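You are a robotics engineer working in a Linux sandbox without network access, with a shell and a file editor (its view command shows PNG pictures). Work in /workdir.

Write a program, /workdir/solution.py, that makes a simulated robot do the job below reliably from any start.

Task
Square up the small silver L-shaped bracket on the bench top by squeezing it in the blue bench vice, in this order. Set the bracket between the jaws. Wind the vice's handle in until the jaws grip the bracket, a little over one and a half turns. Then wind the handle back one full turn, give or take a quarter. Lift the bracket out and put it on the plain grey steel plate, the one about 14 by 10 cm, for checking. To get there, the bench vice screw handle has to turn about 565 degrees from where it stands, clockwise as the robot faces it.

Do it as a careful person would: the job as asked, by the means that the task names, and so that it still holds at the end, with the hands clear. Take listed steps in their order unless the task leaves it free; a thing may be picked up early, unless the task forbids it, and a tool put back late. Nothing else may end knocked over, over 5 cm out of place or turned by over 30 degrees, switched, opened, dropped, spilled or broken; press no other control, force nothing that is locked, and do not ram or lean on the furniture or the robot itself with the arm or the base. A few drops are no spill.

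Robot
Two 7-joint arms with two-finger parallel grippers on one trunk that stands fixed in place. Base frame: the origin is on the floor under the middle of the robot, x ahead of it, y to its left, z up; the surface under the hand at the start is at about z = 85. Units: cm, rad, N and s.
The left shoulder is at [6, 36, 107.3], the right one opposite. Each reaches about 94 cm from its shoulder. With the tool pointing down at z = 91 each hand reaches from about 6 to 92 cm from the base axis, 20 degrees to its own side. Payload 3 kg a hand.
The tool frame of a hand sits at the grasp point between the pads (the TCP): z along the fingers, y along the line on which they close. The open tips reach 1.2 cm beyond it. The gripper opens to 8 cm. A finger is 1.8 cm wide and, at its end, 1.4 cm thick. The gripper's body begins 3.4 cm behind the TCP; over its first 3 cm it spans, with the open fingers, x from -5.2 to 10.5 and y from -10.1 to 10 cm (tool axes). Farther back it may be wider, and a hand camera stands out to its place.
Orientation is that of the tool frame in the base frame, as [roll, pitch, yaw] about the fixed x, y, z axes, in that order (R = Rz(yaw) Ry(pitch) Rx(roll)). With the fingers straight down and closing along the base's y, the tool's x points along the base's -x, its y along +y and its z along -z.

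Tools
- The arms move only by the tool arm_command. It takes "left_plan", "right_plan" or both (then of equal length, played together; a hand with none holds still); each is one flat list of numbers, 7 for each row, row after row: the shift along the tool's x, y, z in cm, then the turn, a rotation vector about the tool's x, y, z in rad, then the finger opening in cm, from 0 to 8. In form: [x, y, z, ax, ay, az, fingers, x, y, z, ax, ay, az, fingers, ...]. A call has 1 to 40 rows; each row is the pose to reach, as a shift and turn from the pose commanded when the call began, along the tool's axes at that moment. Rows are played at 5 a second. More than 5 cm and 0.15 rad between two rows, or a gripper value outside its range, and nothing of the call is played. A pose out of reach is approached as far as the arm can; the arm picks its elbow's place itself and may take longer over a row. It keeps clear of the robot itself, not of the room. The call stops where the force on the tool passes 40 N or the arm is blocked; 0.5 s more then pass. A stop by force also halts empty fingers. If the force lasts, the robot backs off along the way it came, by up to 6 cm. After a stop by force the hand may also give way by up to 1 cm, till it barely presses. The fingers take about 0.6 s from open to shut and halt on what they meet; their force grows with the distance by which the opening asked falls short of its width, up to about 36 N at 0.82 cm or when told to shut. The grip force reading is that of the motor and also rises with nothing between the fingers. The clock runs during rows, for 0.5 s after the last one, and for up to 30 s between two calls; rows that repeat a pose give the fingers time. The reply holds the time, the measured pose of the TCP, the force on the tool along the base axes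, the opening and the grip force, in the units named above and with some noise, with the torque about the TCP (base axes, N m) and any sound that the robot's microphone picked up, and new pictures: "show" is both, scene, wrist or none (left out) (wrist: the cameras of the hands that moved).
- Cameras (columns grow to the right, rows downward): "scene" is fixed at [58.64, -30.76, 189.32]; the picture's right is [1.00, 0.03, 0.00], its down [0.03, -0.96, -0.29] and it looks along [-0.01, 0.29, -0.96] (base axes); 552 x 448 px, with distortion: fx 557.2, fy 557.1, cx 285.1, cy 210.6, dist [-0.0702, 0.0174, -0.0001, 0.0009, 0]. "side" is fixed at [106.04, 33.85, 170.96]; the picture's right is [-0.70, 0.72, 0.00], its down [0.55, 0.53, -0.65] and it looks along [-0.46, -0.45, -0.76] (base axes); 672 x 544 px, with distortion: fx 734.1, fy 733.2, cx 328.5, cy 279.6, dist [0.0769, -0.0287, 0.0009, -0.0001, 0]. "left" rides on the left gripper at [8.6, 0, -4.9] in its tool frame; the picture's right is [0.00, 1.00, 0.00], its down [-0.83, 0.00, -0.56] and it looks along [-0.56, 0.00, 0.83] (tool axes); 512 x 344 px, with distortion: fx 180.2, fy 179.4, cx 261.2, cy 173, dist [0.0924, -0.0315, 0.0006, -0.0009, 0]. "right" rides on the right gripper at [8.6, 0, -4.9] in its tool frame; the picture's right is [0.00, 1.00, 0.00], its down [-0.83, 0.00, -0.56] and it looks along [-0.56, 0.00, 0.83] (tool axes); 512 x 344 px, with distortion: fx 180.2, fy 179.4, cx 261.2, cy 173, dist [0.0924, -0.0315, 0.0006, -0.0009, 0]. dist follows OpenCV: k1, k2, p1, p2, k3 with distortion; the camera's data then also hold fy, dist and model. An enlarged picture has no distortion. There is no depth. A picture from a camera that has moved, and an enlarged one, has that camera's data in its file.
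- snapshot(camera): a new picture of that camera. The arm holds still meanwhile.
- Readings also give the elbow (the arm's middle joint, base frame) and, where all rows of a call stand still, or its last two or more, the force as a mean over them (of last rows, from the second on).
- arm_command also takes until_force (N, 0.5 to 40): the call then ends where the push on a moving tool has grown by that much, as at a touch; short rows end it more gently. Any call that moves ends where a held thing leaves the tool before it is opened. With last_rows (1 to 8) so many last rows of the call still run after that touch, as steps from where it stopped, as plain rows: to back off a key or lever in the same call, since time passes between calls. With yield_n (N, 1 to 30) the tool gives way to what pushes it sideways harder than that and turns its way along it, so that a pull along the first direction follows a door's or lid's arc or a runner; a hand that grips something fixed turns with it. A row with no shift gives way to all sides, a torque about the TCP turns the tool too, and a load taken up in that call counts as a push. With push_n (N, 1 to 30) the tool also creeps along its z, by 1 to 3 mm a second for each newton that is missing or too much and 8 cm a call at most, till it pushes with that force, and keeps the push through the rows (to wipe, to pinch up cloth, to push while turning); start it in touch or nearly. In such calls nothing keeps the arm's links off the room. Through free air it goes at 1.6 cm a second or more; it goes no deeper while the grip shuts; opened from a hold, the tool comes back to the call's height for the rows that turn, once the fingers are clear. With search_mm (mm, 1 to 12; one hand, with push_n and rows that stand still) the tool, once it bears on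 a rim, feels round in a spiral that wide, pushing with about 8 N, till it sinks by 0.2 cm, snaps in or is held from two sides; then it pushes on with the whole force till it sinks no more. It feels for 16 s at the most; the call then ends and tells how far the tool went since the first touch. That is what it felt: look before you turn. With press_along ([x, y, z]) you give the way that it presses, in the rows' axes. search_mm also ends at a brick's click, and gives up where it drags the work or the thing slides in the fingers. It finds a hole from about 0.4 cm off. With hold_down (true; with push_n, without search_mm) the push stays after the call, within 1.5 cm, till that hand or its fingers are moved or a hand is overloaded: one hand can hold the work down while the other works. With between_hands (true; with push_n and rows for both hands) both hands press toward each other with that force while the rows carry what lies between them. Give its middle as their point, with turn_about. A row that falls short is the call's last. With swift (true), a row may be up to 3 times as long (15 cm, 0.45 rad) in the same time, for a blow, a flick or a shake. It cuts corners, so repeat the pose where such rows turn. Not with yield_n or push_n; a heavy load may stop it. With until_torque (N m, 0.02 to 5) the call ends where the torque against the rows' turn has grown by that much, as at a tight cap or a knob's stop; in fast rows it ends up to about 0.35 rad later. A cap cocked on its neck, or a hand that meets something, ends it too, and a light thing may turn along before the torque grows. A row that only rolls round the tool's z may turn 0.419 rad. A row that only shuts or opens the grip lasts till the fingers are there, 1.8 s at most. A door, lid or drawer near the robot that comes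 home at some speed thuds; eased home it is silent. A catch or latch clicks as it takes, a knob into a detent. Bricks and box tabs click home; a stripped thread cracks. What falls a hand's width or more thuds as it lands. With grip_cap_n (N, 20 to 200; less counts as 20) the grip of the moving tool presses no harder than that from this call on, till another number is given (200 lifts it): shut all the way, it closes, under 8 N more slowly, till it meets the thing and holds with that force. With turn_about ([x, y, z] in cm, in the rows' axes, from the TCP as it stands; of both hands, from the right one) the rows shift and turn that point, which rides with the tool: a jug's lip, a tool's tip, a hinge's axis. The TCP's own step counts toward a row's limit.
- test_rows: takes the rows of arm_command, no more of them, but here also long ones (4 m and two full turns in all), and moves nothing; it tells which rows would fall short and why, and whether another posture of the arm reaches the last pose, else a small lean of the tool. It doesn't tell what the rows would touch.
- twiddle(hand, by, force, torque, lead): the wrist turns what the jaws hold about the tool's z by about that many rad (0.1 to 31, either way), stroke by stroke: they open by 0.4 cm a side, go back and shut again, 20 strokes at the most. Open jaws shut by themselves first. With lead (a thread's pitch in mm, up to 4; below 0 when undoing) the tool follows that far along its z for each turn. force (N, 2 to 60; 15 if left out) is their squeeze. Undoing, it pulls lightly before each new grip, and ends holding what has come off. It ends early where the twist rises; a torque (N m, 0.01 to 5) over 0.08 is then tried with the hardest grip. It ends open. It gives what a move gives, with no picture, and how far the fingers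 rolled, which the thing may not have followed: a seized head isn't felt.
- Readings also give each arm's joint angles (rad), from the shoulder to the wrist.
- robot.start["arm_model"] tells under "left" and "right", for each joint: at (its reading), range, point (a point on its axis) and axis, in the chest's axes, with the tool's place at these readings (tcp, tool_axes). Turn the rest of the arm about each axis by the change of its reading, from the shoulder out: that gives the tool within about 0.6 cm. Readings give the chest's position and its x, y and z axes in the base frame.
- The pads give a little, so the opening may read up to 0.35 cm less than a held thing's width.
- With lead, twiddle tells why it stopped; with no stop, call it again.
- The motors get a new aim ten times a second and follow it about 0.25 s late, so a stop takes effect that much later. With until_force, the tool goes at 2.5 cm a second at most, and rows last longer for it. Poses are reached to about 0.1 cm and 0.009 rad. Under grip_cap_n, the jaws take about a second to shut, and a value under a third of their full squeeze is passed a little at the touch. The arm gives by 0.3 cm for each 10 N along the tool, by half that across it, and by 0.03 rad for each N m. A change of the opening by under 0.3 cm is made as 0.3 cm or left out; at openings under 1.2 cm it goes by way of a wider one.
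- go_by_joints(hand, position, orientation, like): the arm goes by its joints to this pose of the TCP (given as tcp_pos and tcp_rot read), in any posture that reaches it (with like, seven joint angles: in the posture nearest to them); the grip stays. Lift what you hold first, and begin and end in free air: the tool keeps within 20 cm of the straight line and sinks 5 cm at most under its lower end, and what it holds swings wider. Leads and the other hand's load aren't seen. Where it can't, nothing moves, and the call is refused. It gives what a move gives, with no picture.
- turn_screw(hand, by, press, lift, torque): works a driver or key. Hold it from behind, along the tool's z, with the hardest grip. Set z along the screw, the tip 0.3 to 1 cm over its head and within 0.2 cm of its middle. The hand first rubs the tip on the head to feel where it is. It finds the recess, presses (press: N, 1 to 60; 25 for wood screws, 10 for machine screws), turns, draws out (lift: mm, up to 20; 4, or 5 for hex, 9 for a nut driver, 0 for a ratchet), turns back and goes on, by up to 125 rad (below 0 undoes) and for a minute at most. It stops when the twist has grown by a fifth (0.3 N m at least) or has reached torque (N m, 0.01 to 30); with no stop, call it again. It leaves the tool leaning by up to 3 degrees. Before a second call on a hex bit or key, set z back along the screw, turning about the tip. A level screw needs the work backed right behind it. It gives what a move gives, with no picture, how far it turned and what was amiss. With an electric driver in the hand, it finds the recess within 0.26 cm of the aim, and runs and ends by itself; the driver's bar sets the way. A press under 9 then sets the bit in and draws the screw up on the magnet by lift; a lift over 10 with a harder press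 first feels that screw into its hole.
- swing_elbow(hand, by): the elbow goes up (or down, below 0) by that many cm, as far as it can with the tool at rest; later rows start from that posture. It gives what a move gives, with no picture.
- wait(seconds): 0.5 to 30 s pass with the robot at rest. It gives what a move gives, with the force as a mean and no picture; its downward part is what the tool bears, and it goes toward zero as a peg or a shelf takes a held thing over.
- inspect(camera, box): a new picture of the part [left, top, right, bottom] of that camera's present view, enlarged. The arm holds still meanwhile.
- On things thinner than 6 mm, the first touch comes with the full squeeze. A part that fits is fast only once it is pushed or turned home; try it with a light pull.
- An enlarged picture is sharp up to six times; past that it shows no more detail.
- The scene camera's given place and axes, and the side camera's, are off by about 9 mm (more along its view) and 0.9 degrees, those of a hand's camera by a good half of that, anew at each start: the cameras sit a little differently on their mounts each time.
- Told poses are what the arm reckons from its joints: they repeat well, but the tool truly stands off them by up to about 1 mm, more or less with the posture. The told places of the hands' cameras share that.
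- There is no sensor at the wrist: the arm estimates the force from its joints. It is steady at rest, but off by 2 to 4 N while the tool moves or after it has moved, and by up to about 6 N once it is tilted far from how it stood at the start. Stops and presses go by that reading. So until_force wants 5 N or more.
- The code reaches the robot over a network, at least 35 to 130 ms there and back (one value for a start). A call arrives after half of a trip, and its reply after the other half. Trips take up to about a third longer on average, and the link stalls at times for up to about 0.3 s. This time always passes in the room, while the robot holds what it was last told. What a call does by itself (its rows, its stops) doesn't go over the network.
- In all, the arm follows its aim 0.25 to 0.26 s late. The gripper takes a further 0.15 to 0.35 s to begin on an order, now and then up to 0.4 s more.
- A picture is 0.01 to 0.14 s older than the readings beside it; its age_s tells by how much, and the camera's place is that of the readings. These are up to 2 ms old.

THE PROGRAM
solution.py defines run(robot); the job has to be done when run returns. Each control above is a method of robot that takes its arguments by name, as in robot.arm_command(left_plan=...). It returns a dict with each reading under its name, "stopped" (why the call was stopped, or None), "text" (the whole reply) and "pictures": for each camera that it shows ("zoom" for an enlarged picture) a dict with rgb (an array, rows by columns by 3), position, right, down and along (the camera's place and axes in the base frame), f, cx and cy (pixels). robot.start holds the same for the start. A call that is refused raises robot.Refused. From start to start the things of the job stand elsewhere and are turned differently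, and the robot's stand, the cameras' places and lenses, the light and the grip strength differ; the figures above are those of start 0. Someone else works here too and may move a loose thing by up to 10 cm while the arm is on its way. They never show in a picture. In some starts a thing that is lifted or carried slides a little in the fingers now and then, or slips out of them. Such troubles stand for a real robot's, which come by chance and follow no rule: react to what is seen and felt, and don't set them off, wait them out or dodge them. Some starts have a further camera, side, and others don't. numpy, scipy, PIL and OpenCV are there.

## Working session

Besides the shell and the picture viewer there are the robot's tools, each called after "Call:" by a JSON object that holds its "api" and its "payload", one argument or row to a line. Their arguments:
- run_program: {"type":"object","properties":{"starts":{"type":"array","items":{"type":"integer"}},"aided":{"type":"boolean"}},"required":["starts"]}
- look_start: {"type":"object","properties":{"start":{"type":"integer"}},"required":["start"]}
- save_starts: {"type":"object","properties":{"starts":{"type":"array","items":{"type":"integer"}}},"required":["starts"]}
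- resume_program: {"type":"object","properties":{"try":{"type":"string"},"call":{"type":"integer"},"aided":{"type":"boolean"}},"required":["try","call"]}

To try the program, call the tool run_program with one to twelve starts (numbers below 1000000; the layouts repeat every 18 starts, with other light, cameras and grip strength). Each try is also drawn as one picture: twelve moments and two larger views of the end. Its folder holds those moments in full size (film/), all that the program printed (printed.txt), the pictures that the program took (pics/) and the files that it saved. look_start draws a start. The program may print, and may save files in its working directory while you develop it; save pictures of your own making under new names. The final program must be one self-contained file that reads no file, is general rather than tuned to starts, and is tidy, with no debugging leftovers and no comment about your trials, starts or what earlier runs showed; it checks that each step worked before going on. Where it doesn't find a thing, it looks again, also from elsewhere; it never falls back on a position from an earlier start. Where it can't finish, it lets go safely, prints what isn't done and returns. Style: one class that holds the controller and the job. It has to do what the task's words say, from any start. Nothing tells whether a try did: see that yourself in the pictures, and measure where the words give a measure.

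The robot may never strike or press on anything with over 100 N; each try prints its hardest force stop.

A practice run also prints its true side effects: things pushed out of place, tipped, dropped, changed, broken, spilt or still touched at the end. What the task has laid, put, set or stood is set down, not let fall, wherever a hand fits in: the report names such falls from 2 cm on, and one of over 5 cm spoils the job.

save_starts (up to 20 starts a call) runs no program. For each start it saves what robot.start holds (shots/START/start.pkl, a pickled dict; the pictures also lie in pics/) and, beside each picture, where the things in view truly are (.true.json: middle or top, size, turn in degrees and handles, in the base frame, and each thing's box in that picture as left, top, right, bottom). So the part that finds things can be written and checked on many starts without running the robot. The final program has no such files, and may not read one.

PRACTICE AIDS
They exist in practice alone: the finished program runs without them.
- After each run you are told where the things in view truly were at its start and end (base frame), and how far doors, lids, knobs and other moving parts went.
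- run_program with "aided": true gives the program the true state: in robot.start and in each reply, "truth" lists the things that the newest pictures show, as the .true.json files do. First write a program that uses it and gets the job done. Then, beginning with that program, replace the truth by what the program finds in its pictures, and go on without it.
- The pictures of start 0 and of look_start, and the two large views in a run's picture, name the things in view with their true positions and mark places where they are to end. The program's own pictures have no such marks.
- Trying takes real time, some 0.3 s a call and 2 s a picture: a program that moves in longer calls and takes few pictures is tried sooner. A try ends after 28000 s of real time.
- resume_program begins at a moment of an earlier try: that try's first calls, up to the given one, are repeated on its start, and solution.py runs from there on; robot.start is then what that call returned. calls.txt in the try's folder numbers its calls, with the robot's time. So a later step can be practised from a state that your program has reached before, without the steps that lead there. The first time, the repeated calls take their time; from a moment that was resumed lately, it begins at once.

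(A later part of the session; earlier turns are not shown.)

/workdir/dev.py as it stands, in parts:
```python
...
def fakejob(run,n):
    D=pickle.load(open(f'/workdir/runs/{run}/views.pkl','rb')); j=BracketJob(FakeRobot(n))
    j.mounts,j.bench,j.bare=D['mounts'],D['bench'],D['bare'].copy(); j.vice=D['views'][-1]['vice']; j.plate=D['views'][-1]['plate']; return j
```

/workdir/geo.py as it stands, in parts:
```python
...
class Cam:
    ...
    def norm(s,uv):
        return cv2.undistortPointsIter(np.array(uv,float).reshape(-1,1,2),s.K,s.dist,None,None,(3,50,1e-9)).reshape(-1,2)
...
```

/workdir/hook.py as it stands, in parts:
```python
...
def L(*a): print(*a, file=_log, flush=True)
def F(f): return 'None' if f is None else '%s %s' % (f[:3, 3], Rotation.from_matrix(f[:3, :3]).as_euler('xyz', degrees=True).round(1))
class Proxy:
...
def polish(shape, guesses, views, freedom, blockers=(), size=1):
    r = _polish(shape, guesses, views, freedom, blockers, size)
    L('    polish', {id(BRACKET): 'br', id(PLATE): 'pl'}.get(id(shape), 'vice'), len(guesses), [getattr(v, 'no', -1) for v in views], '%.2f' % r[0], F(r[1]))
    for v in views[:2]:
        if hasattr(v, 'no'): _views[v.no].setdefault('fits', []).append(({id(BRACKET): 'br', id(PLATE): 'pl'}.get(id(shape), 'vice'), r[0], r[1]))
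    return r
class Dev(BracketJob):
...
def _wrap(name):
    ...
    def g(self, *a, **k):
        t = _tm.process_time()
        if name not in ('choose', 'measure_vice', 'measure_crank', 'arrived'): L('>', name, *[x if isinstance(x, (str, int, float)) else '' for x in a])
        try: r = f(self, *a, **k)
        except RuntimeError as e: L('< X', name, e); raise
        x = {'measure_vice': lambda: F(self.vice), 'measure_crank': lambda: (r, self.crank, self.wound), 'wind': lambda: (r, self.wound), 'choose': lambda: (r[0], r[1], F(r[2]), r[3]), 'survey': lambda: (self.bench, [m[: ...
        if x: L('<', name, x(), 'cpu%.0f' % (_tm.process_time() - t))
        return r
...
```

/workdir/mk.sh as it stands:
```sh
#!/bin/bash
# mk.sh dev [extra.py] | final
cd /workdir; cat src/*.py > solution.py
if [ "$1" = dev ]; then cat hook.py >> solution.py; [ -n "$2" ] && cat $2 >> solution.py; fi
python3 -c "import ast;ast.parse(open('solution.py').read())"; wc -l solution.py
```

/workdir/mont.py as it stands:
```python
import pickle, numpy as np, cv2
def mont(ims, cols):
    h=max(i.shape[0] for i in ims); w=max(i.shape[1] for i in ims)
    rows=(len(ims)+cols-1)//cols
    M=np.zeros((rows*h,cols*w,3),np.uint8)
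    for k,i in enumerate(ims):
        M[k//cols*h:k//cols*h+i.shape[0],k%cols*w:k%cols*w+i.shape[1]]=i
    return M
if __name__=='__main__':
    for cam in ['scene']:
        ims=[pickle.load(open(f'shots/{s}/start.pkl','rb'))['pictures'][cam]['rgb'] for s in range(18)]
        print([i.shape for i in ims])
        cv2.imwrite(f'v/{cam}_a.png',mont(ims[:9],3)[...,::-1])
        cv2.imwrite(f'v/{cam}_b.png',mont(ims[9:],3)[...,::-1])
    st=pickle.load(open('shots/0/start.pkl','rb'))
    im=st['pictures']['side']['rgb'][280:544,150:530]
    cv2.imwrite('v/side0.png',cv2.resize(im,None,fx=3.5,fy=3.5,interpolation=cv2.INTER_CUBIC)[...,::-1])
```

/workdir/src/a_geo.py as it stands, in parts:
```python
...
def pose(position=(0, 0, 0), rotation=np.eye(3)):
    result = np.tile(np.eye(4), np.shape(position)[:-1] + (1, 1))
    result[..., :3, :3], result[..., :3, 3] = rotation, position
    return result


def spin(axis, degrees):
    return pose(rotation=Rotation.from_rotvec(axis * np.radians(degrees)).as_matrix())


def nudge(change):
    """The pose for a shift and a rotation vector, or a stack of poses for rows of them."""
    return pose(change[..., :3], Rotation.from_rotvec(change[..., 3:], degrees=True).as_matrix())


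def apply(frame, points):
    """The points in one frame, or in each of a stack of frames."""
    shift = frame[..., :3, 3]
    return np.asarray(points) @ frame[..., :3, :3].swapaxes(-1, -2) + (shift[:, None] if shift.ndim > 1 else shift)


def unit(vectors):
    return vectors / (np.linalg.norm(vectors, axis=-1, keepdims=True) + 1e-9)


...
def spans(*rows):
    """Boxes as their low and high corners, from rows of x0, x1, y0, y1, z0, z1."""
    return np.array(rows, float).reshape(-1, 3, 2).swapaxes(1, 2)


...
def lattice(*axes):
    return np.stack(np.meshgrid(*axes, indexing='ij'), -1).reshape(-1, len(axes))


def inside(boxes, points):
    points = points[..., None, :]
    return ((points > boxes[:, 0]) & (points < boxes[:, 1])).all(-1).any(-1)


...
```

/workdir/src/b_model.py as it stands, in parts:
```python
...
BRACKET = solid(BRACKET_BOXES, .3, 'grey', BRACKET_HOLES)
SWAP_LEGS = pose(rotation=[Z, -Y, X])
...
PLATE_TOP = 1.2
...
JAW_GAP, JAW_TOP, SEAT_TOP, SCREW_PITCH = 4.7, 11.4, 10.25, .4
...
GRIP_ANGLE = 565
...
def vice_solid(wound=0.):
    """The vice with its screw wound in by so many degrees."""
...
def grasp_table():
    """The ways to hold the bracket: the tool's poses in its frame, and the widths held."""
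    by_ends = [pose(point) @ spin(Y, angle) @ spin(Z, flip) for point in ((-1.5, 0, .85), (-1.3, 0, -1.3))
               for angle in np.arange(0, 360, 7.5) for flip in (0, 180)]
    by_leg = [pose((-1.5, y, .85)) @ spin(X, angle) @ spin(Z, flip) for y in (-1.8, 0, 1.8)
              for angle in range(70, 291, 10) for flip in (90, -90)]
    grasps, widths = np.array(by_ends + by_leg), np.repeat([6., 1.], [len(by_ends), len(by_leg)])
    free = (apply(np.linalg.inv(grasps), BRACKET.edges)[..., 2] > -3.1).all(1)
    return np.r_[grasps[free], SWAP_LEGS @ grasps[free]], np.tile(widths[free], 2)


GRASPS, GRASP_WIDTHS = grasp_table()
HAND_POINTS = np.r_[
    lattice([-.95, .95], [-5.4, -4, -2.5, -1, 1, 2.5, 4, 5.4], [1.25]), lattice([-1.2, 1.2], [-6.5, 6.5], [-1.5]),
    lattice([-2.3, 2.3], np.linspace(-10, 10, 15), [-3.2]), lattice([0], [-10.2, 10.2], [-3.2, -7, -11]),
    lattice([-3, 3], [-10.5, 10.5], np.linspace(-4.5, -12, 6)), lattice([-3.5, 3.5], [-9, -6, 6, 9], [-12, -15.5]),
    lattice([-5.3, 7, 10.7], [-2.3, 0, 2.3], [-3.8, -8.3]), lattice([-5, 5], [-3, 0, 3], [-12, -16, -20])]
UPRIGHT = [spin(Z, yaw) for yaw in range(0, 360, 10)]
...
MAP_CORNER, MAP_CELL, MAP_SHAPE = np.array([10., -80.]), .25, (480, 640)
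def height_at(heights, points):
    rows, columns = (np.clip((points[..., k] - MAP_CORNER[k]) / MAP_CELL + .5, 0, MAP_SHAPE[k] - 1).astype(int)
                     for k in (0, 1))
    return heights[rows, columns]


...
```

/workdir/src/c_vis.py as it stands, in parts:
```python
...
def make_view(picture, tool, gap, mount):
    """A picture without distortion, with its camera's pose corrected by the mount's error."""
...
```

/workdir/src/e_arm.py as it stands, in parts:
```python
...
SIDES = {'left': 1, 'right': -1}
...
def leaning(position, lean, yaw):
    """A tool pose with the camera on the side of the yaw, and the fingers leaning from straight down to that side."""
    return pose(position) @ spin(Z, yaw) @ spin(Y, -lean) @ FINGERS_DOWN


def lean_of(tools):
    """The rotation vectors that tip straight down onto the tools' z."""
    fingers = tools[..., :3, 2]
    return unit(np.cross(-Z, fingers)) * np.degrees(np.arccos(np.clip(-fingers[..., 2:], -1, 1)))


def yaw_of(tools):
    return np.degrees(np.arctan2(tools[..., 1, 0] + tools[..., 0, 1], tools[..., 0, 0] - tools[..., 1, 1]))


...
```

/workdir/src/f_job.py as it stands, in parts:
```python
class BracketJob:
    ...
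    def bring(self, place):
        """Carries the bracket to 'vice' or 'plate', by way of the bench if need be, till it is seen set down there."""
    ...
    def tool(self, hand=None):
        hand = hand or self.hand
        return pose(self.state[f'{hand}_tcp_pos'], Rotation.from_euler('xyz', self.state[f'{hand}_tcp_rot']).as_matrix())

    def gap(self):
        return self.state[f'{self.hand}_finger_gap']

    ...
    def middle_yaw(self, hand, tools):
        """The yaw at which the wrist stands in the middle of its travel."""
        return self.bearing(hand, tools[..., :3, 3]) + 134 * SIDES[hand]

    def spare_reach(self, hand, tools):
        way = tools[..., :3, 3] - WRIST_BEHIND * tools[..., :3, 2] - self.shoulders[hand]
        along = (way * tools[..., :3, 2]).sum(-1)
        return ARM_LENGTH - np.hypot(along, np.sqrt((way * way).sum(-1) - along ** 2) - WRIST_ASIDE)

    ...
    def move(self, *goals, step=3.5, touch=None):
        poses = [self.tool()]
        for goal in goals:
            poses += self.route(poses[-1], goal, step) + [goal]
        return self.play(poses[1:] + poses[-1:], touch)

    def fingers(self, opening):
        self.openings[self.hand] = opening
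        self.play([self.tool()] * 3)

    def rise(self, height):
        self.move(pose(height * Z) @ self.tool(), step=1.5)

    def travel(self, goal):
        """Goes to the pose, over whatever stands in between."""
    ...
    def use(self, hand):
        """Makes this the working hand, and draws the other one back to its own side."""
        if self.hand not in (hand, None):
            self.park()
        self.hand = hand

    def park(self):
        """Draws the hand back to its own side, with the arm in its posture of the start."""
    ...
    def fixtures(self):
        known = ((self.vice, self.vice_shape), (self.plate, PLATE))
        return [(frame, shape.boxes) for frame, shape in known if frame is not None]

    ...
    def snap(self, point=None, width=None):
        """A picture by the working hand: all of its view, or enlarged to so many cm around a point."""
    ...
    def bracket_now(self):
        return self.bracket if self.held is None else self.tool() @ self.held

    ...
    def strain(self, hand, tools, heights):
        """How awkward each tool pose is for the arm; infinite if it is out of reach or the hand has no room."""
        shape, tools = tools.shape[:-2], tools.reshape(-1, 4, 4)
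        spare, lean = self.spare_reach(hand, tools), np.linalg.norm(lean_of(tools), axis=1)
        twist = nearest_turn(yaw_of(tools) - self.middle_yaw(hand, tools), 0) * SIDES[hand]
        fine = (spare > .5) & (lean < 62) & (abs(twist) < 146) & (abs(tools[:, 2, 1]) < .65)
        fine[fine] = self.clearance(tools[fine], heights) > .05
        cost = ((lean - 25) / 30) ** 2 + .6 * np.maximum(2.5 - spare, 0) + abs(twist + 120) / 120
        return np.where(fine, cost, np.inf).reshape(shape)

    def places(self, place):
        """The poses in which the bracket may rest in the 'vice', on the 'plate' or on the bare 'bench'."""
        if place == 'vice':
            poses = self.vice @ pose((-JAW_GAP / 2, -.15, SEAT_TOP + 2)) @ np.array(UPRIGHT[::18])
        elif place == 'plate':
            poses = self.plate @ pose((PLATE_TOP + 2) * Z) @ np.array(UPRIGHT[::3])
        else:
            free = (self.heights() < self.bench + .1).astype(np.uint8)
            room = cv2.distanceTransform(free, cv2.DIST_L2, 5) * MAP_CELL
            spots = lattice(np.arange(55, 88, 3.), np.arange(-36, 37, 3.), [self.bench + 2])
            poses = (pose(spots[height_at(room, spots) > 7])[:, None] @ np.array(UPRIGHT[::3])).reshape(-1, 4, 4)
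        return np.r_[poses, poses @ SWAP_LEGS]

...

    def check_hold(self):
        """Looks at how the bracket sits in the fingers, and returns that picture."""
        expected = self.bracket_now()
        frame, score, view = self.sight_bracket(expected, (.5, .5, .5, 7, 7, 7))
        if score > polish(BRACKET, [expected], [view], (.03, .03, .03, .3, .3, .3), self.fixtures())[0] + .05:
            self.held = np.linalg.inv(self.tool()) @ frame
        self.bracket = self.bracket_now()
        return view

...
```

```bash
cd /workdir; python3 - <<'EOF'
p='src/b_model.py'; s=open(p).read()
s=s.replace("for y in (-1.8, 0, 1.8)\n","for y in (-2.3, 0, 2.3)\n")
s=s.replace('''GRASPS, GRASP_WIDTHS = grasp_table()
''','''GRASPS, GRASP_WIDTHS = grasp_table()
GRASP_COSTS = 1.5 * (GRASP_WIDTHS < 2) + .3 * abs(GRASPS[:, 1, 3])
SKEWS = np.arange(-60, 61, 10)
OPEN_HAND = spans((-1.2, 1.2, 3.7, 8, -4, 1.5), (-1.2, 1.2, -8, -3.7, -4, 1.5), (-2.5, 2.5, -11, 11, -12, -3.1))
''')
open(p,'w').write(s)
p='src/f_job.py'; s=open(p).read()
a=s.index("    def places(self, place):"); b=s.index("    def check_hold(self):")
new='''    def places(self, place, heel_up=0):
        """The poses in which the bracket may be set down in the 'vice', on the 'plate' or on the bare 'bench'."""
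        if place == 'vice':
            poses = self.vice @ pose((-JAW_GAP / 2, -.15, SEAT_TOP + 2)) @ np.array(UPRIGHT[::18])
        elif place == 'plate':
            poses = self.plate @ pose((PLATE_TOP + 2) * Z) @ np.array(UPRIGHT[::3])
        else:
            free = (self.heights() < self.bench + .1).astype(np.uint8)
            room = cv2.distanceTransform(free, cv2.DIST_L2, 5) * MAP_CELL
            spots = lattice(np.arange(55, 88, 3.), np.arange(-36, 37, 3.), [self.bench + 2])
            poses = (pose(spots[height_at(room, spots) > 7])[:, None] @ np.array(UPRIGHT[::3])).reshape(-1, 4, 4)
        poses = poses @ pose((2, 0, -2)) @ spin(Y, heel_up) @ pose((-2, 0, 2))
        return np.r_[poses, poses @ SWAP_LEGS]

    def destinations(self, place, heights):
        """Sets of poses to carry the bracket to, with how awkward it is to take it on from each: its place, then the
        bench, and last the bench with the heel raised, from where it rocks upright."""
        yield self.places(place), np.zeros(1)
        poses = self.places('bench')
        onward = np.full(len(poses), 20.)
        for hand in SIDES:
            last = self.strain(hand, self.places(place)[:, None] @ GRASPS, heights).min(0) + GRASP_COSTS
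            usable = np.isfinite(last)
            costs = self.strain(hand, poses[:, None] @ GRASPS[usable], heights) + last[usable]
            onward = np.minimum(onward, costs.min(1, initial=np.inf))
        for heel_up in (0, 30, 45):
            yield self.places('bench', heel_up), onward

    def choose(self, place, options, patience=9):
        """Of the (hand, grasps, costs) given, the best hand, grasp and pose to set the bracket down in, and whether
        that is its place."""
        heights = self.heights()
        for rank, (poses, onward) in enumerate(self.destinations(place, heights)):
            choices = []
            for hand, grasps, costs in options:
                usable = np.flatnonzero(np.isfinite(costs))
                total = self.strain(hand, poses[:, None] @ grasps[usable], heights) + costs[usable] + onward[:, None]
                if np.isfinite(total).any():
                    row, column = np.unravel_index(total.argmin(), total.shape)
                    choices.append((total.min(), hand, usable[column], poses[row]))
            if choices and (rank or min(choice[0] for choice in choices) < patience):
                return *min(choices, key=lambda choice: choice[0])[1:], rank == 0
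        raise RuntimeError('no hand can carry the bracket from where it is')

    def approaches(self, hand):
        """For each grasp, its cost and the skew to come at it with: a leg taken askew turns as the fingers close."""
        tools = np.tile(self.bracket @ GRASPS, (len(SKEWS), 1, 1, 1))
        tools[..., :3, :3] = [spin(Z, skew)[:3, :3] @ tools[0, :, :3, :3] for skew in SKEWS]
        may_turn = (GRASP_WIDTHS < 2) & (abs(tools[0, :, 2, 1]) < .1)
        costs = self.strain(hand, tools, self.heights()) + GRASP_COSTS + self.mistrust[hand]
        costs[SKEWS != 0] += np.where(may_turn, 2 + abs(SKEWS[SKEWS != 0, None]) / 30, np.inf)
        fine = np.isfinite(costs)
        points = apply(np.linalg.inv(tools[fine]) @ self.bracket, BRACKET.edges)
        costs[fine] += np.where(inside(OPEN_HAND, points).any(1), np.inf, 0)
        return costs.min(0), SKEWS[costs.argmin(0)]

    def sight_bracket(self, expected, freedom):
        """The bracket's pose in a picture from where the hand is; it has to be near the pose expected."""
        view = self.snap(expected[:3, 3], 17)
        score, frame = polish(BRACKET, [expected], [view], freedom, self.fixtures())
        if score < .35:
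            raise RuntimeError('the bracket is not where it was')
        return frame, score, view

    def pick(self, place):
        ways = {hand: self.approaches(hand) for hand in SIDES}
        hand, index, _, _ = self.choose(place, [(hand, GRASPS, costs) for hand, (costs, _) in ways.items()], 7)
        grasp, skew = GRASPS[index], ways[hand][1][index]
        approach = grasp @ spin((self.bracket @ grasp)[2, :3], skew)
        alike = (GRASPS[:, :3, :3] * grasp[:3, :3]).sum((1, 2)) > 2.97
        across = (self.bracket @ approach)[:3, 1]
        above = pose(4.5 * unit(Z - across * across[2]))
        self.use(hand)
        self.mistrust[hand][alike] += 1
        self.travel(above @ self.bracket @ approach)
        self.bracket = self.sight_bracket(self.bracket, (.3, .3, .2, 0, 0, 2))[0]
        if self.move(above @ self.bracket @ approach, self.bracket @ approach, step=.6, touch=8):
            self.rise(3)
            raise RuntimeError('the fingers touched something')
        self.sight_bracket(self.bracket, (.2, .2, .1, 0, 0, 1))
        self.held = np.linalg.inv(grasp)
        self.fingers(0.)
        if abs(self.gap() - GRASP_WIDTHS[index]) > .4:
            raise RuntimeError('the fingers did not close on the bracket')
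        slack = .8 if skew else .15
        self.held = np.linalg.inv(self.tool()) @ self.sight_bracket(self.bracket_now(), (slack, slack, .1, 0, 0, 2))[0]
        self.mistrust[hand][alike] -= 1

'''
s=s[:a]+new+s[b:]
s=s.replace("fine = (spare > .5) & (lean < 62)","fine = (spare > .3) & (lean < 62)")
open(p,'w').write(s)
p='hook.py'; s=open(p).read()
s=s.replace("'pick': lambda: F(self.held),","'pick': lambda: (F(self.held), self.gap()),")
open(p,'w').write(s)
EOF
cat > t13.py <<'EOF'
from dev import *
import time
for run,n,c in (('011_start12',12,(85,-11)),('011_start17',17,(90,-6))):
    j=fakejob(run,n); H0=j.heights(); j.heights=lambda *a,**k:H0
    print(run,'rows x from +10 to -10, cols y from +10 to -10')
    for dx in np.arange(10,-2.1,-1):
        row=''
        for dy in np.arange(10,-10.1,-1):
            if np.hypot(dx,dy)>10.3: row+='  '; continue
            j.bracket=b=pose((c[0]+dx,c[1]+dy,j.bench+2))
            if (height_at(H0,apply(b,BRACKET.edges*[1.1,1.1,1]))>j.bench+.1).mean()>.1: row+=' #'; continue
            best=min(((cs.min(),cs.argmin(),sk[cs.argmin()]) for cs,sk in map(j.approaches,SIDES)))
            ch='X' if np.isinf(best[0]) else '.' if GRASP_WIDTHS[best[1]]>2 else 'l' if best[2]==0 else str(abs(best[2])//10)
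            row+=' '+ch
        print('%3d'%(c[0]+dx),row)
j=fakejob('011_start13',13)
for name,b in dict(s13=pose((92.5,-5,86.9)),end=pose((80,-12,88))@spin(X,90),end2=pose((80,-12,88))@spin(Z,90)@spin(X,90),roof=pose((80,-12,85.7))@spin(Y,135),roof2=pose((80,-12,85.7))@spin(Z,80)@spin(Y,135)).items():
  for place in ('vice','plate'):
    j.bracket=b; t=time.time()
    ways={h:j.approaches(h) for h in SIDES}
    try:
        h,i,goal,d=j.choose(place,[(h,GRASPS,w[0]) for h,w in ways.items()],7)
        print(name,place,h,GRASP_WIDTHS[i],'skew',ways[h][1][i],'cost %.1f'%ways[h][0][i],GRASPS[i][:3,3],'lean',lean_of(b@GRASPS[i]).round(),'->',goal[:3,3],lean_of(goal@GRASPS[i]).round(),goal[2,:3],d,'%.1fs'%(time.time()-t))
    except RuntimeError as e: print(name,place,e)
EOF
python3 t13.py
```

```text
011_start12 rows x from +10 to -10, cols y from +10 to -10
 95                  X # # # #                
 94            X 6 X X . # # # # # #          
 93          X X 6 6 . . . . . . . . .        
 92        X X 6 6 6 . . . . . . . . . .      
 91      X 5 6 6 6 6 . . . . . . . . . . .    
 90    # 4 4 6 6 6 6 . . . . . . . . . . . .  
 89    # 4 4 6 6 6 6 . . . . . . . . . . . .  
 88    # 4 3 4 4 6 3 . . . . . . . . . . . .  
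 87  # # 3 3 3 3 2 2 . . . . . . . . . . . . .
 86  # # 2 2 2 2 l l . . . . . . . . . . . . .
 85  # # # l l l l l . . . . . . . . . . . . .
 84  # # # # l l l l . . . . . . . . . . . . .
 83  # # # # l l l l . . . . . . . . . . . . .
011_start17 rows x from +10 to -10, cols y from +10 to -10
100                  X # # # #                
 99            X X X X X X # # # # #          
 98          X X X X X X X X X X X X X        
 97        X X X X X X X X X X X X X X X      
 96      X X X X X X X X X X X X X . . . .    
 95    # X X X X X X X X X X . . . . . . . .  
 94    # X X X X X X X X . . . . . . . . . .  
 93    # X X X X X 6 6 . . . . . . . . . . .  
 92  # # X X X X 6 6 6 . . . . . . . . . . . .
 91  # # X X X X 6 . . . . . . . . . . . . . .
 90  # # # X 6 6 6 . . . . . . . . . . . . . .
 89  # # # # 6 6 6 . . . . . . . . . . . . . .
 88  # # # # 6 6 6 . . . . . . . . . . . . . .
s13 vice no hand can carry the bracket from where it is
s13 plate no hand can carry the bracket from where it is
end vice right 1.0 skew 0 cost 3.2 [-1.5   2.3   0.85] lean [40. -0.  0.] -> [ 70.   -21.    86.97] [-50.  -0.   0.] [0. 0. 1.] False 0.2s
end plate right 1.0 skew 0 cost 3.2 [-1.5   2.3   0.85] lean [40. -0.  0.] -> [ 84.01 -26.16  88.17] [  0. -50.   0.] [0. 0. 1.] True 0.0s
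end2 vice right 1.0 skew 20 cost 5.0 [ 0.85  0.   -1.5 ] lean [-40.  -0.   0.] -> [79.66  9.67 97.19] [50.  0. -0.] [1. 0. 0.] True 0.0s
end2 plate left 1.0 skew 30 cost 6.4 [ 0.85  2.3  -1.5 ] lean [-30.  -0.   0.] -> [ 76.   -12.    86.97] [ -0. -60.   0.] [1. 0. 0.] False 0.3s
roof vice right 6.0 skew 0 cost 1.6 [-1.3  0.  -1.3] lean [  0. -30.   0.] -> [ 69.  -21.   87.8] [  0. -60.   0.] [ 0.71  0.   -0.71] False 0.2s
roof plate right 6.0 skew 0 cost 1.6 [-1.3  0.  -1.3] lean [  0. -30.   0.] -> [ 69.  -21.   87.8] [  0. -60.   0.] [ 0.71  0.   -0.71] False 0.3s
roof2 vice no hand can carry the bracket from where it is
roof2 plate no hand can carry the bracket from where it is
```

```bash
cd /workdir; cat > t14.py <<'EOF'
from dev import *
j=fakejob('011_start13',13); H=j.heights(); b=pose((92.5,-5,86.9))
for skew in (-30,-40,-50,-60,-70):
  for lean in (30,40,50,60):
    t=leaning(apply(b,(-1.5,-2.3,.85)),lean,90+skew)
    P=apply(t,HAND_POINTS); c=P[:,2]-height_at(H,P)
    hit=inside(OPEN_HAND,apply(np.linalg.inv(t)@b,BRACKET.edges)).any()
    print(skew,lean,'spare %.1f'%j.spare_reach('right',t),'clear %.1f'%c.min(),HAND_POINTS[c.argmin()],P[c.argmin()],hit)
im=np.clip((H-85)*20,0,255).astype(np.uint8)[160:400,160:420][::-1,::-1]
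cv2.imwrite('v/a.png',cv2.resize(im,None,fx=2.5,fy=2.5,interpolation=0))
EOF
python3 t14.py
```

```text
-30 30 spare -2.2 clear 1.2 [-0.95 -5.4   1.25] [86.22 -4.77 86.19] False
-30 40 spare -0.7 clear 0.2 [-1.2  6.5 -1.5] [ 95.69 -12.18  88.13] False
-30 50 spare 0.3 clear -0.2 [-1.2  6.5 -1.5] [ 95.67 -12.21  87.79] False
-30 60 spare 1.0 clear -0.6 [-2.3   7.14 -3.2 ] [ 95.23 -14.27  87.36] False
-40 30 spare -1.3 clear 1.2 [-0.95 -5.4   1.25] [86.74 -3.98 86.19] False
-40 40 spare 0.3 clear 0.7 [-2.3 10.  -3.2] [ 96.21 -16.65  88.72] False
-40 50 spare 1.4 clear 0.1 [-2.3 10.  -3.2] [ 96.13 -16.74  88.05] False
-40 60 spare 2.0 clear -0.6 [-2.3 10.  -3.2] [ 96.14 -16.73  87.36] False
-50 30 spare -0.7 clear 1.2 [-0.95 -5.4   1.25] [87.38 -3.29 86.19] False
-50 40 spare 1.0 clear 1.2 [-0.95 -5.4   1.25] [87.59 -3.11 86.18] False
-50 50 spare 2.1 clear 1.2 [-5.3 -2.3 -3.8] [84.68 -9.6  86.13] False
-50 60 spare 2.5 clear 0.1 [-5.3 -2.3 -3.8] [84.97 -9.36 85.06] False
-60 30 spare -0.3 clear 1.2 [-0.95 -5.4   1.25] [88.13 -2.72 86.19] False
-60 40 spare 1.5 clear 1.2 [-0.95 -5.4   1.25] [88.37 -2.59 86.18] True
-60 50 spare 2.4 clear 1.1 [ -2.3 -10.   -3.2] [82.6  -0.6  88.05] True
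-60 60 spare 2.5 clear 0.1 [-5.3 -2.3 -3.8] [84.71 -8.28 85.06] True
-70 30 spare -0.1 clear -3.1 [  3.  -10.5  -4.5] [87.74  2.69 93.15] True
-70 40 spare 1.6 clear 0.3 [ -2.3 -10.   -3.2] [83.99  0.79 88.72] True
-70 50 spare 2.5 clear -0.4 [ -2.3 -10.   -3.2] [83.89  0.75 88.05] True
-70 60 spare 2.4 clear -1.1 [ -2.3 -10.   -3.2] [83.89  0.76 87.36] True
```

View /workdir/v/a.png

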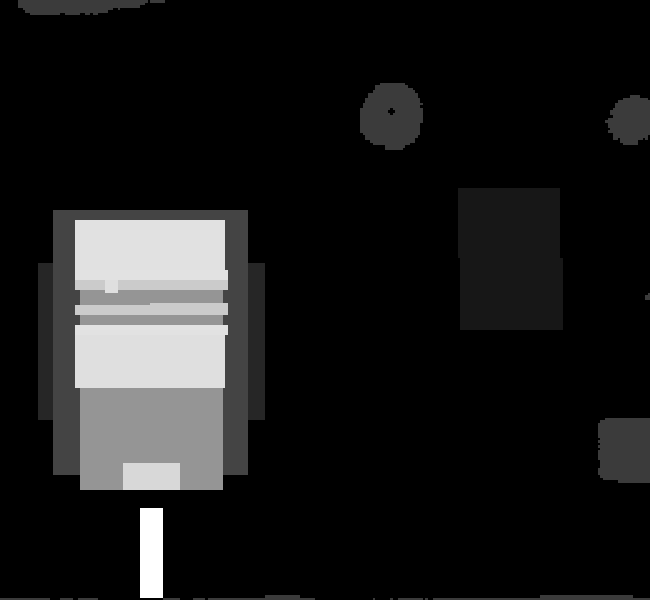

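```bash
cd /workdir; cat > t14.py <<'EOF'
from dev import *
j=fakejob('011_start13',13); H=j.heights(); j.bracket=b=pose((92.5,-5,86.9))
want=np.linalg.inv(b)@leaning(apply(b,(-1.5,-2.3,.85)),50,90)
i=abs(GRASPS-want).sum((1,2)).argmin(); print(i,abs(GRASPS[i]-want).sum(),GRASPS[i],want)
c,s=j.approaches('right'); print(c[i],s[i],np.isfinite(c).sum())
EOF
python3 t14.py
```

```text
149 7.344138931221301e-15 [[ 0.    1.    0.   -1.5 ]
 [ 0.64 -0.    0.77 -2.3 ]
 [ 0.77 -0.   -0.64  0.85]
 [ 0.    0.    0.    1.  ]] [[ 0.    1.    0.   -1.5 ]
 [ 0.64 -0.    0.77 -2.3 ]
 [ 0.77  0.   -0.64  0.85]
 [ 0.    0.    0.    1.  ]]
inf -60 0
```

```bash
cd /workdir; cat > /tmp/scan.py <<'EOF'

def run(robot):
    p = Proxy(robot); job = Dev(p); p.job = job
    out = []
    for hand, spots in (('right', [(91, -7.3, 87.8), (94.5, -8.3, 87.8), (80, -10, 87.8), (70, -25, 87.8), (78.5, 10, 98.1)]), ('left', [(78, -6, 87.8), (83, 15, 98.1)])):
        job.hand = hand; side = SIDES[hand]
        job.move(leaning((62, 18 * side, 112), 10, 90 * side)); job.move(leaning((70, 14 * side, 108), 30, 0))
        for spot in spots:
            for lean in (0, 20, 40, 55):
                row = ''
                for tw in range(-200, -119, 5):
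                    yaw = job.middle_yaw(hand, pose(spot)) + tw * side
                    goal = leaning(spot, lean, yaw)
                    steps = np.linalg.inv(job.tool()) @ np.array([job.tool() @ nudge(np.r_[(np.linalg.inv(job.tool()) @ goal)[:3, 3], Rotation.from_matrix((np.linalg.inv(job.tool()) @ goal)[:3, :3]).as_rotvec(degrees=True)] * k / 12) for k in range(1, 13)])
                    rows = np.c_[steps[:, :3, 3], Rotation.from_matrix(steps[:, :3, :3]).as_rotvec(), np.full(12, 8)]
                    if job.spare_reach(hand, goal) < -1: row += '   -'; continue
                    t = robot.test_rows(**{hand + '_plan': rows.ravel().tolist()})['text']
                    row += ' %s%2.0f' % ('.' if 'short' not in t else '7' if 'joint 7' in t else 'S' if 'stretched' in t else '?', min(9.4, job.spare_reach(hand, goal)) * 10)
                L(hand[0], '%20s' % (spot,), '%2d' % lean, row)
        job.park()
EOF
./mk.sh dev /tmp/scan.py
```

```text
1181 solution.py
```

Call:
{"api": "run_program", "payload": {
  "starts": [0],
  "aided": true
}}

```text
start 0: the program ran to its end; ended at 50 s after 349 calls; force stops 0; side effects: none; picture: runs/013_start0/film.png
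truly, at the start (base frame, cm): rough bracket middle [85.0, -11.0, 87.0], turned 90.0 degrees; bench vice top [79.7, 10.0, 95.3], turned -90.0 degrees; bench vice screw handle middle [56.9, 10.0, 97.3], turned to -0.0 degrees (shut 0.0, open 360.0); bright steel plate middle [84.0, -26.0, 85.6], turned -180.0 degrees; bench vice jaw middle [74.4, 10.0, 94.7], slid to -0.0 (shut 1.1, open -5.0); sanding block middle [65.0, -40.0, 86.5], turned 90.0 degrees
truly, at the end (base frame, cm): rough bracket middle [85.0, -11.0, 87.0], turned 90.0 degrees; bench vice top [79.7, 10.0, 95.3], turned -90.0 degrees; bench vice screw handle middle [56.9, 10.0, 97.3], turned to -0.0 degrees (shut 0.0, open 360.0); bright steel plate middle [84.0, -26.0, 85.6], turned -180.0 degrees; sanding block middle [65.0, -40.0, 86.5], turned 90.0 degrees; bench vice jaw middle [74.4, 10.0, 94.7], slid to -0.0 (shut 1.1, open -5.0); rusty shaft middle [80.0, -43.0, 86.1], turned 90.0 degrees
truly, parts that move: bench vice screw handle turns from 0 (shut) to 360 (open) degrees: -0 at the start, -0 to -0 on the way, -0 at the end; bench vice jaw slides from 11 (shut) to -50 (open) mm: -0 at the start, -0 to -0 on the way, -0 at the end; ultrasonic bath timer dial turns from 0 (shut) to 60 (open) degrees: 0 at the start, 0 to 0 on the way, 0 at the end
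```

```bash
cd /workdir; grep "^[lr] " runs/013_start0/log.txt; tail -3 runs/013_start0/log.txt | cut -c1-200
```

```text
r     (91, -7.3, 87.8)  0    -   -   -   -   -   -   -   -   -   -   -   -   -   -   -   -   -
r     (91, -7.3, 87.8) 20    -   -   -   -   -   -   -   -   -   -   -   -   -   -   -   -   -
r     (91, -7.3, 87.8) 40    -   -   -   -   - ?-7 ?-1 . 3 . 7 .10 .13 .15 .16 .16 .16 .15 .14
r     (91, -7.3, 87.8) 55    -   -   - 7-9 ?-0 ? 7 ?13 ?18 .21 .24 .25 .25 .26 .26 .26 .26 .25
r   (94.5, -8.3, 87.8)  0    -   -   -   -   -   -   -   -   -   -   -   -   -   -   -   -   -
r   (94.5, -8.3, 87.8) 20    -   -   -   -   -   -   -   -   -   -   -   -   -   -   -   -   -
r   (94.5, -8.3, 87.8) 40    -   -   -   -   -   -   -   -   -   -   -   -   -   -   -   -   -
r   (94.5, -8.3, 87.8) 55    -   -   -   -   -   -   -   - 7-8 7-6 7-5 S-4 S-4 S-4 S-4 S-4 S-4
r      (80, -10, 87.8)  0  722 722 722 722 .22 .22 .22 .22 .22 .22 .22 .22 .22 .22 .22 .22 .22
r      (80, -10, 87.8) 20  748 753 758 .63 .67 .71 .75 .78 .81 .83 .85 .86 .87 .87 .87 .86 .85
r      (80, -10, 87.8) 40  764 ?73 ?82 ?91 .94 .94 .94 .94 .94 .94 .94 .94 .94 .94 .94 .94 .94
r      (80, -10, 87.8) 55  ?68 ?81 ?92 ?94 ?94 .94 .94 .94 .94 .94 .94 .94 .94 .94 .94 .94 .94
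r      (70, -25, 87.8)  0  .94 .94 .94 .94 .94 .94 .94 .94 .94 .94 .94 .94 .94 .94 .94 .94 .94
r      (70, -25, 87.8) 20  ?94 .94 .94 .94 .94 .94 .94 .94 .94 .94 .94 .94 .94 .94 .94 .94 .94
r      (70, -25, 87.8) 40  ?94 ?94 .94 .94 .94 .94 .94 .94 .94 .94 .94 .94 .94 .94 .94 .94 .94
r      (70, -25, 87.8) 55  ?94 ?94 ?94 .94 .94 .94 .94 .94 .94 .94 .94 .94 .94 .94 .94 .94 .94
r     (78.5, 10, 98.1)  0    -   -   -   -   -   -   -   -   -   -   -   -   -   -   -   -   -
r     (78.5, 10, 98.1) 20    -   -   -   -   - 7-7 7-3 . 0 . 3 . 5 . 7 . 9 .10 .10 .10 . 9 . 8
r     (78.5, 10, 98.1) 40    - 7 0 710 ?19 ?27 .34 .40 .46 .50 .54 .57 .59 .60 .61 .60 .59 .58
r     (78.5, 10, 98.1) 55  ? 0 ?13 ?25 ?36 ?45 ?53 .60 .66 .71 .74 .76 .78 .78 .79 .78 .78 .77
l       (78, -6, 87.8)  0    -   -   -   -   -   -   -   -   -   -   -   -   -   -   -   -   -
l       (78, -6, 87.8) 20  7-1 7 4 7 9 714 719 .22 .26 .29 .32 .34 .36 .37 .38 .38 .38 .37 .36
l       (78, -6, 87.8) 40  ?15 ?25 ?34 ?42 ?50 .56 .62 .67 .71 .74 .76 .78 .79 .79 .79 .78 .77
l       (78, -6, 87.8) 55  ?20 ?33 ?44 ?54 ?63 ?70 .76 .81 .84 .86 .87 .88 .88 .88 .88 .88 .88
l       (83, 15, 98.1)  0  7-0 7-0 7-0 7-0 7-0 .-0 .-0 .-0 .-0 .-0 .-0 .-0 .-0 .-0 .-0 .-0 .-0
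l       (83, 15, 98.1) 20  728 734 739 .44 .49 .53 .57 .60 .63 .66 .68 .69 .70 .70 .70 .69 .68
l       (83, 15, 98.1) 40  ?50 ?60 ?70 ?79 .87 .94 .94 .94 .94 .94 .94 .94 .94 .94 .94 .94 .94
l       (83, 15, 98.1) 55  ?60 ?73 ?85 ?94 .94 .94 .94 .94 .94 .94 .94 .94 .94 .94 .94 .94 .94
l       (83, 15, 98.1) 55  ?60 ?73 ?85 ?94 .94 .94 .94 .94 .94 .94 .94 .94 .94 .94 .94 .94 .94
    c13 t45 l n15 [53.98, 37.02, 115.91] F [-1.6, -1.0, -0.8] gap 7.99 [-0.  -0.3  0.   2.1  0.   1.3 -3.2] 
    c14 t50 joints [53.97, 36.97, 115.98] [ 0.  -0.3 -0.   2.1 -0.   1.3 -0. ] None
```

```bash
cd /workdir; sed -i 's/fine = (spare > .3) \& (lean < 62) \& (abs(twist) < 146)/fine = (spare > .25) \& (lean < 62) \& (abs(twist + 7) < 153)/' src/f_job.py; grep -n "fine = (spare" src/f_job.py; python3 t13.py
```

```text
404:        fine = (spare > .25) & (lean < 62) & (abs(twist + 7) < 153) & (abs(tools[:, 2, 1]) < .65)
011_start12 rows x from +10 to -10, cols y from +10 to -10
 95                  X # # # #                
 94            5 6 X X . # # # # # #          
 93          5 5 5 5 . . . . . . . . .        
 92        5 5 5 5 5 . . . . . . . . . .      
 91      5 5 5 5 5 5 . . . . . . . . . . .    
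 90    # 5 5 5 5 5 5 . . . . . . . . . . . .  
 89    # 5 5 5 5 5 5 . . . . . . . . . . . .  
 88    # 4 5 4 5 5 5 . . . . . . . . . . . .  
 87  # # 3 3 3 5 5 2 . . . . . . . . . . . . .
 86  # # 2 2 2 2 l l . . . . . . . . . . . . .
 85  # # # l l l l l . . . . . . . . . . . . .
 84  # # # # l l l l . . . . . . . . . . . . .
 83  # # # # l l l l . . . . . . . . . . . . .
011_start17 rows x from +10 to -10, cols y from +10 to -10
100                  X # # # #                
 99            X X X X X X # # # # #          
 98          X X X X X X X X X X X X X        
 97        X X X X X X X X X X X X X X X      
 96      X X X X X X X X X X X X 5 . . . .    
 95    # X X X X X X X X 5 5 . . . . . . . .  
 94    # X X X X X 5 5 5 . . . . . . . . . .  
 93    # X X 5 5 5 6 5 . . . . . . . . . . .  
 92  # # X 5 5 5 5 5 5 . . . . . . . . . . . .
 91  # # X 5 5 5 5 . . . . . . . . . . . . . .
 90  # # # 5 5 5 5 . . . . . . . . . . . . . .
 89  # # # # 5 5 5 . . . . . . . . . . . . . .
 88  # # # # 4 5 5 . . . . . . . . . . . . . .
s13 vice right 1.0 skew -50 cost 7.3 [-1.5  -2.3   0.85] lean [40. -0.  0.] -> [61.   -9.   86.97] [ 20. -35.   0.] [0. 0. 1.] False 0.4s
s13 plate right 1.0 skew -50 cost 7.3 [-1.5  -2.3   0.85] lean [40. -0.  0.] -> [ 64.   -24.    86.97] [ -0. -40.   0.] [0. 0. 1.] False 0.5s
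end vice right 1.0 skew 0 cost 3.2 [-1.5   2.3   0.85] lean [40. -0.  0.] -> [58.   -6.   86.97] [ 25. -43.   0.] [0. 0. 1.] False 0.2s
end plate right 1.0 skew 0 cost 3.2 [-1.5   2.3   0.85] lean [40. -0.  0.] -> [ 84.01 -26.16  88.17] [  0. -50.   0.] [0. 0. 1.] True 0.0s
end2 vice right 1.0 skew 20 cost 5.0 [ 0.85  0.   -1.5 ] lean [-40.  -0.   0.] -> [79.66  9.67 97.19] [50.  0. -0.] [1. 0. 0.] True 0.0s
end2 plate left 1.0 skew 30 cost 6.4 [ 0.85  2.3  -1.5 ] lean [-30.  -0.   0.] -> [ 64.   -18.    86.97] [-52. -30.   0.] [1. 0. 0.] False 0.4s
roof vice right 6.0 skew 0 cost 1.6 [-1.3  0.  -1.3] lean [  0. -30.   0.] -> [ 69.  -21.   87.8] [  0. -60.   0.] [ 0.71  0.   -0.71] False 0.3s
roof plate right 6.0 skew 0 cost 1.6 [-1.3  0.  -1.3] lean [  0. -30.   0.] -> [ 69.  -21.   87.8] [  0. -60.   0.] [ 0.71  0.   -0.71] False 0.4s
roof2 vice no hand can carry the bracket from where it is
roof2 plate no hand can carry the bracket from where it is
```

```bash
cd /workdir; cat > t14.py <<'EOF'
from dev import *
j=fakejob('011_start13',13); H=j.heights(); j.bracket=b=pose((80,-12,85.7))@spin(Z,80)@spin(Y,135)
for h in SIDES:
    c,s=j.approaches(h)
    for i in np.flatnonzero(np.isfinite(c)): print(h,i,'%.1f'%c[i],lean_of(b@GRASPS[i]).round(),yaw_of(b@GRASPS[i]).round(),GRASPS[i][:3,3],'%.1f'%j.spare_reach(h,b@GRASPS[i]))
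EOF
python3 t14.py | head -30
```

```text
right 76 0.9 [22. -4.  0.] -100.0 [-1.3  0.  -1.3] 6.2
right 78 1.0 [15. -3.  0.] -100.0 [-1.3  0.  -1.3] 5.2
right 80 1.2 [ 7. -1.  0.] -100.0 [-1.3  0.  -1.3] 4.1
right 82 1.6 [ 0. -0.  0.] -100.0 [-1.3  0.  -1.3] 2.9
right 84 1.8 [-7.  1.  0.] -100.0 [-1.3  0.  -1.3] 1.6
right 297 1.8 [-7.  1.  0.] -100.0 [-1.3  0.  -1.3] 1.6
right 299 1.6 [ 0. -0.  0.] -100.0 [-1.3  0.  -1.3] 2.9
right 301 1.2 [ 7. -1.  0.] -100.0 [-1.3  0.  -1.3] 4.1
right 303 1.0 [15. -3.  0.] -100.0 [-1.3  0.  -1.3] 5.2
right 305 0.9 [22. -4.  0.] -100.0 [-1.3  0.  -1.3] 6.2
```

```bash
cd /workdir; python3 - <<'EOF'
p='src/f_job.py'; s=open(p).read()
s=s.replace("for heel_up in (0, 30, 45):\n            yield self.places('bench', heel_up), onward","for heel_up in (0, 30, 45, 53):\n            yield self.places('bench', heel_up), onward")
s=s.replace("        for heel_up in (0, 30","        onward += np.linalg.norm(poses[:, :3, 3] - self.bracket_now()[:3, 3], axis=1) / 25\n        for heel_up in (0, 30")
open(p,'w').write(s)
open('resume.py','w').write('''

def resumed(robot, run, start, hand, bracket, call):
    p = Proxy(robot); now = robot.start
    p.start = _pk.load(open('/workdir/shots/%d/start.pkl' % start, 'rb'))
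    job = Dev(p); p.job = job; job.state = now; job.hand = hand
    D = _pk.load(open('/workdir/runs/%s/views.pkl' % run, 'rb'))
    job.mounts, job.bench, job.bare = D['mounts'], D['bench'], D['bare']
    last = [v for v in D['views'] if v['call'] <= call][-1]
    job.vice, job.plate, job.bracket = last['vice'], last['plate'], bracket
    job.wound = last['wound']; job.crank = last['ang'] - last['wound']; job.vice_shape = vice_solid(min(job.wound, GRIP_ANGLE))
    for v in D['views'][2:12]: job.surveyed[v['hand']].append(make_view(v['pic'], v['tool'], v['gap'], D['mounts'][v['hand']]))
    return job
def finish(job, f):
    try: f()
    except Exception: L(_tb.format_exc()); print(_tb.format_exc()[-300:])
    _pk.dump(dict(views=_views, mounts=job.mounts, bench=job.bench, bare=job.bare), open('views.pkl', 'wb'))
''')
EOF
(cat resume.py; cat <<'EOF'
def run(robot):
    job = resumed(robot, '011_start13', 13, 'right', pose((92.5, -5, 86.9)), 65)
    finish(job, lambda: job.bring('vice'))
EOF
) > /tmp/x.py; ./mk.sh dev /tmp/x.py; python3 t13.py | tail -2; sed -n 60,67p runs/011_start13/calls.txt | cut -c1-100
```

```text
1182 solution.py
roof2 vice right 6.0 skew 0 cost 0.9 [-1.3  0.  -1.3] lean [22. -4.  0.] -> [ 81.39 -12.    87.77] [  0. -59.   0.] [ 0.6  0.  -0.8] False 0.2s
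roof2 plate right 6.0 skew 0 cost 0.9 [-1.3  0.  -1.3] lean [22. -4.  0.] -> [ 81.39 -12.    87.77] [  0. -59.   0.] [ 0.6  0.  -0.8] False 0.6s
60 89.6 s snapshot
61 94.6 s test_rows
62 97.2 s arm_command
63 97.3 s inspect
64 97.4 s test_rows
65 99.5 s arm_command
66 99.6 s inspect
67 101.3 s arm_command
```

Call:
{"api": "resume_program", "payload": {
  "try": "011_start13",
  "call": 65,
  "aided": true
}}

```text
start 13: the program ran to its end; ended at 223 s after 95 calls; force stops 0; side effects: none; picture: runs/014_start13/film.png
truly, at the start (base frame, cm): rough bracket middle [85.0, -11.0, 87.0], turned 90.0 degrees; bench vice top [79.7, 10.0, 95.3], turned -90.0 degrees; bench vice screw handle middle [56.9, 10.0, 97.3], turned to -0.0 degrees (shut 0.0, open 360.0); bright steel plate middle [84.0, -26.0, 85.6], turned -180.0 degrees; sanding block middle [65.0, -40.0, 86.5], turned 90.0 degrees; bench vice jaw middle [74.4, 10.0, 94.7], slid to -0.0 (shut 1.1, open -5.0)
truly, at the end (base frame, cm): rough bracket middle [79.8, 9.8, 97.3], turned 90.0 degrees; bench vice top [79.7, 10.0, 95.3], turned -90.0 degrees; bench vice screw handle middle [56.9, 10.0, 97.3], turned to -0.0 degrees (shut 0.0, open 360.0); bright steel plate middle [84.0, -26.0, 85.6], turned -180.0 degrees; bench vice jaw middle [74.4, 10.0, 94.7], slid to -0.0 (shut 1.1, open -5.0); sanding block middle [65.0, -40.0, 86.5], turned 90.0 degrees; rusty flange middle [98.0, -14.0, 86.2], turned 90.0 degrees; rusty shaft middle [80.0, -43.0, 86.1], turned 90.0 degrees
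truly, parts that move: bench vice screw handle turns from 0 (shut) to 360 (open) degrees: -0 at the start, -0 to -0 on the way, -0 at the end; bench vice jaw slides from 11 (shut) to -50 (open) mm: -0 at the start, -0 to -0 on the way, -0 at the end; ultrasonic bath timer dial turns from 0 (shut) to 60 (open) degrees: 0 at the start, 0 to 0 on the way, 0 at the end; ultrasonic bath start button slides from 0 (shut) to 4 (open) mm: -0 at the start, -0 to -0 on the way, -0 at the end; ultrasonic bath lid turns from 0 (shut) to 105 (open) degrees: -0 at the start, -0 to -0 on the way, -0 at the end
On the way to the vice: it slipped out of the fingers; trying again.
On the way to the vice: it slipped out of the fingers; trying again.
```

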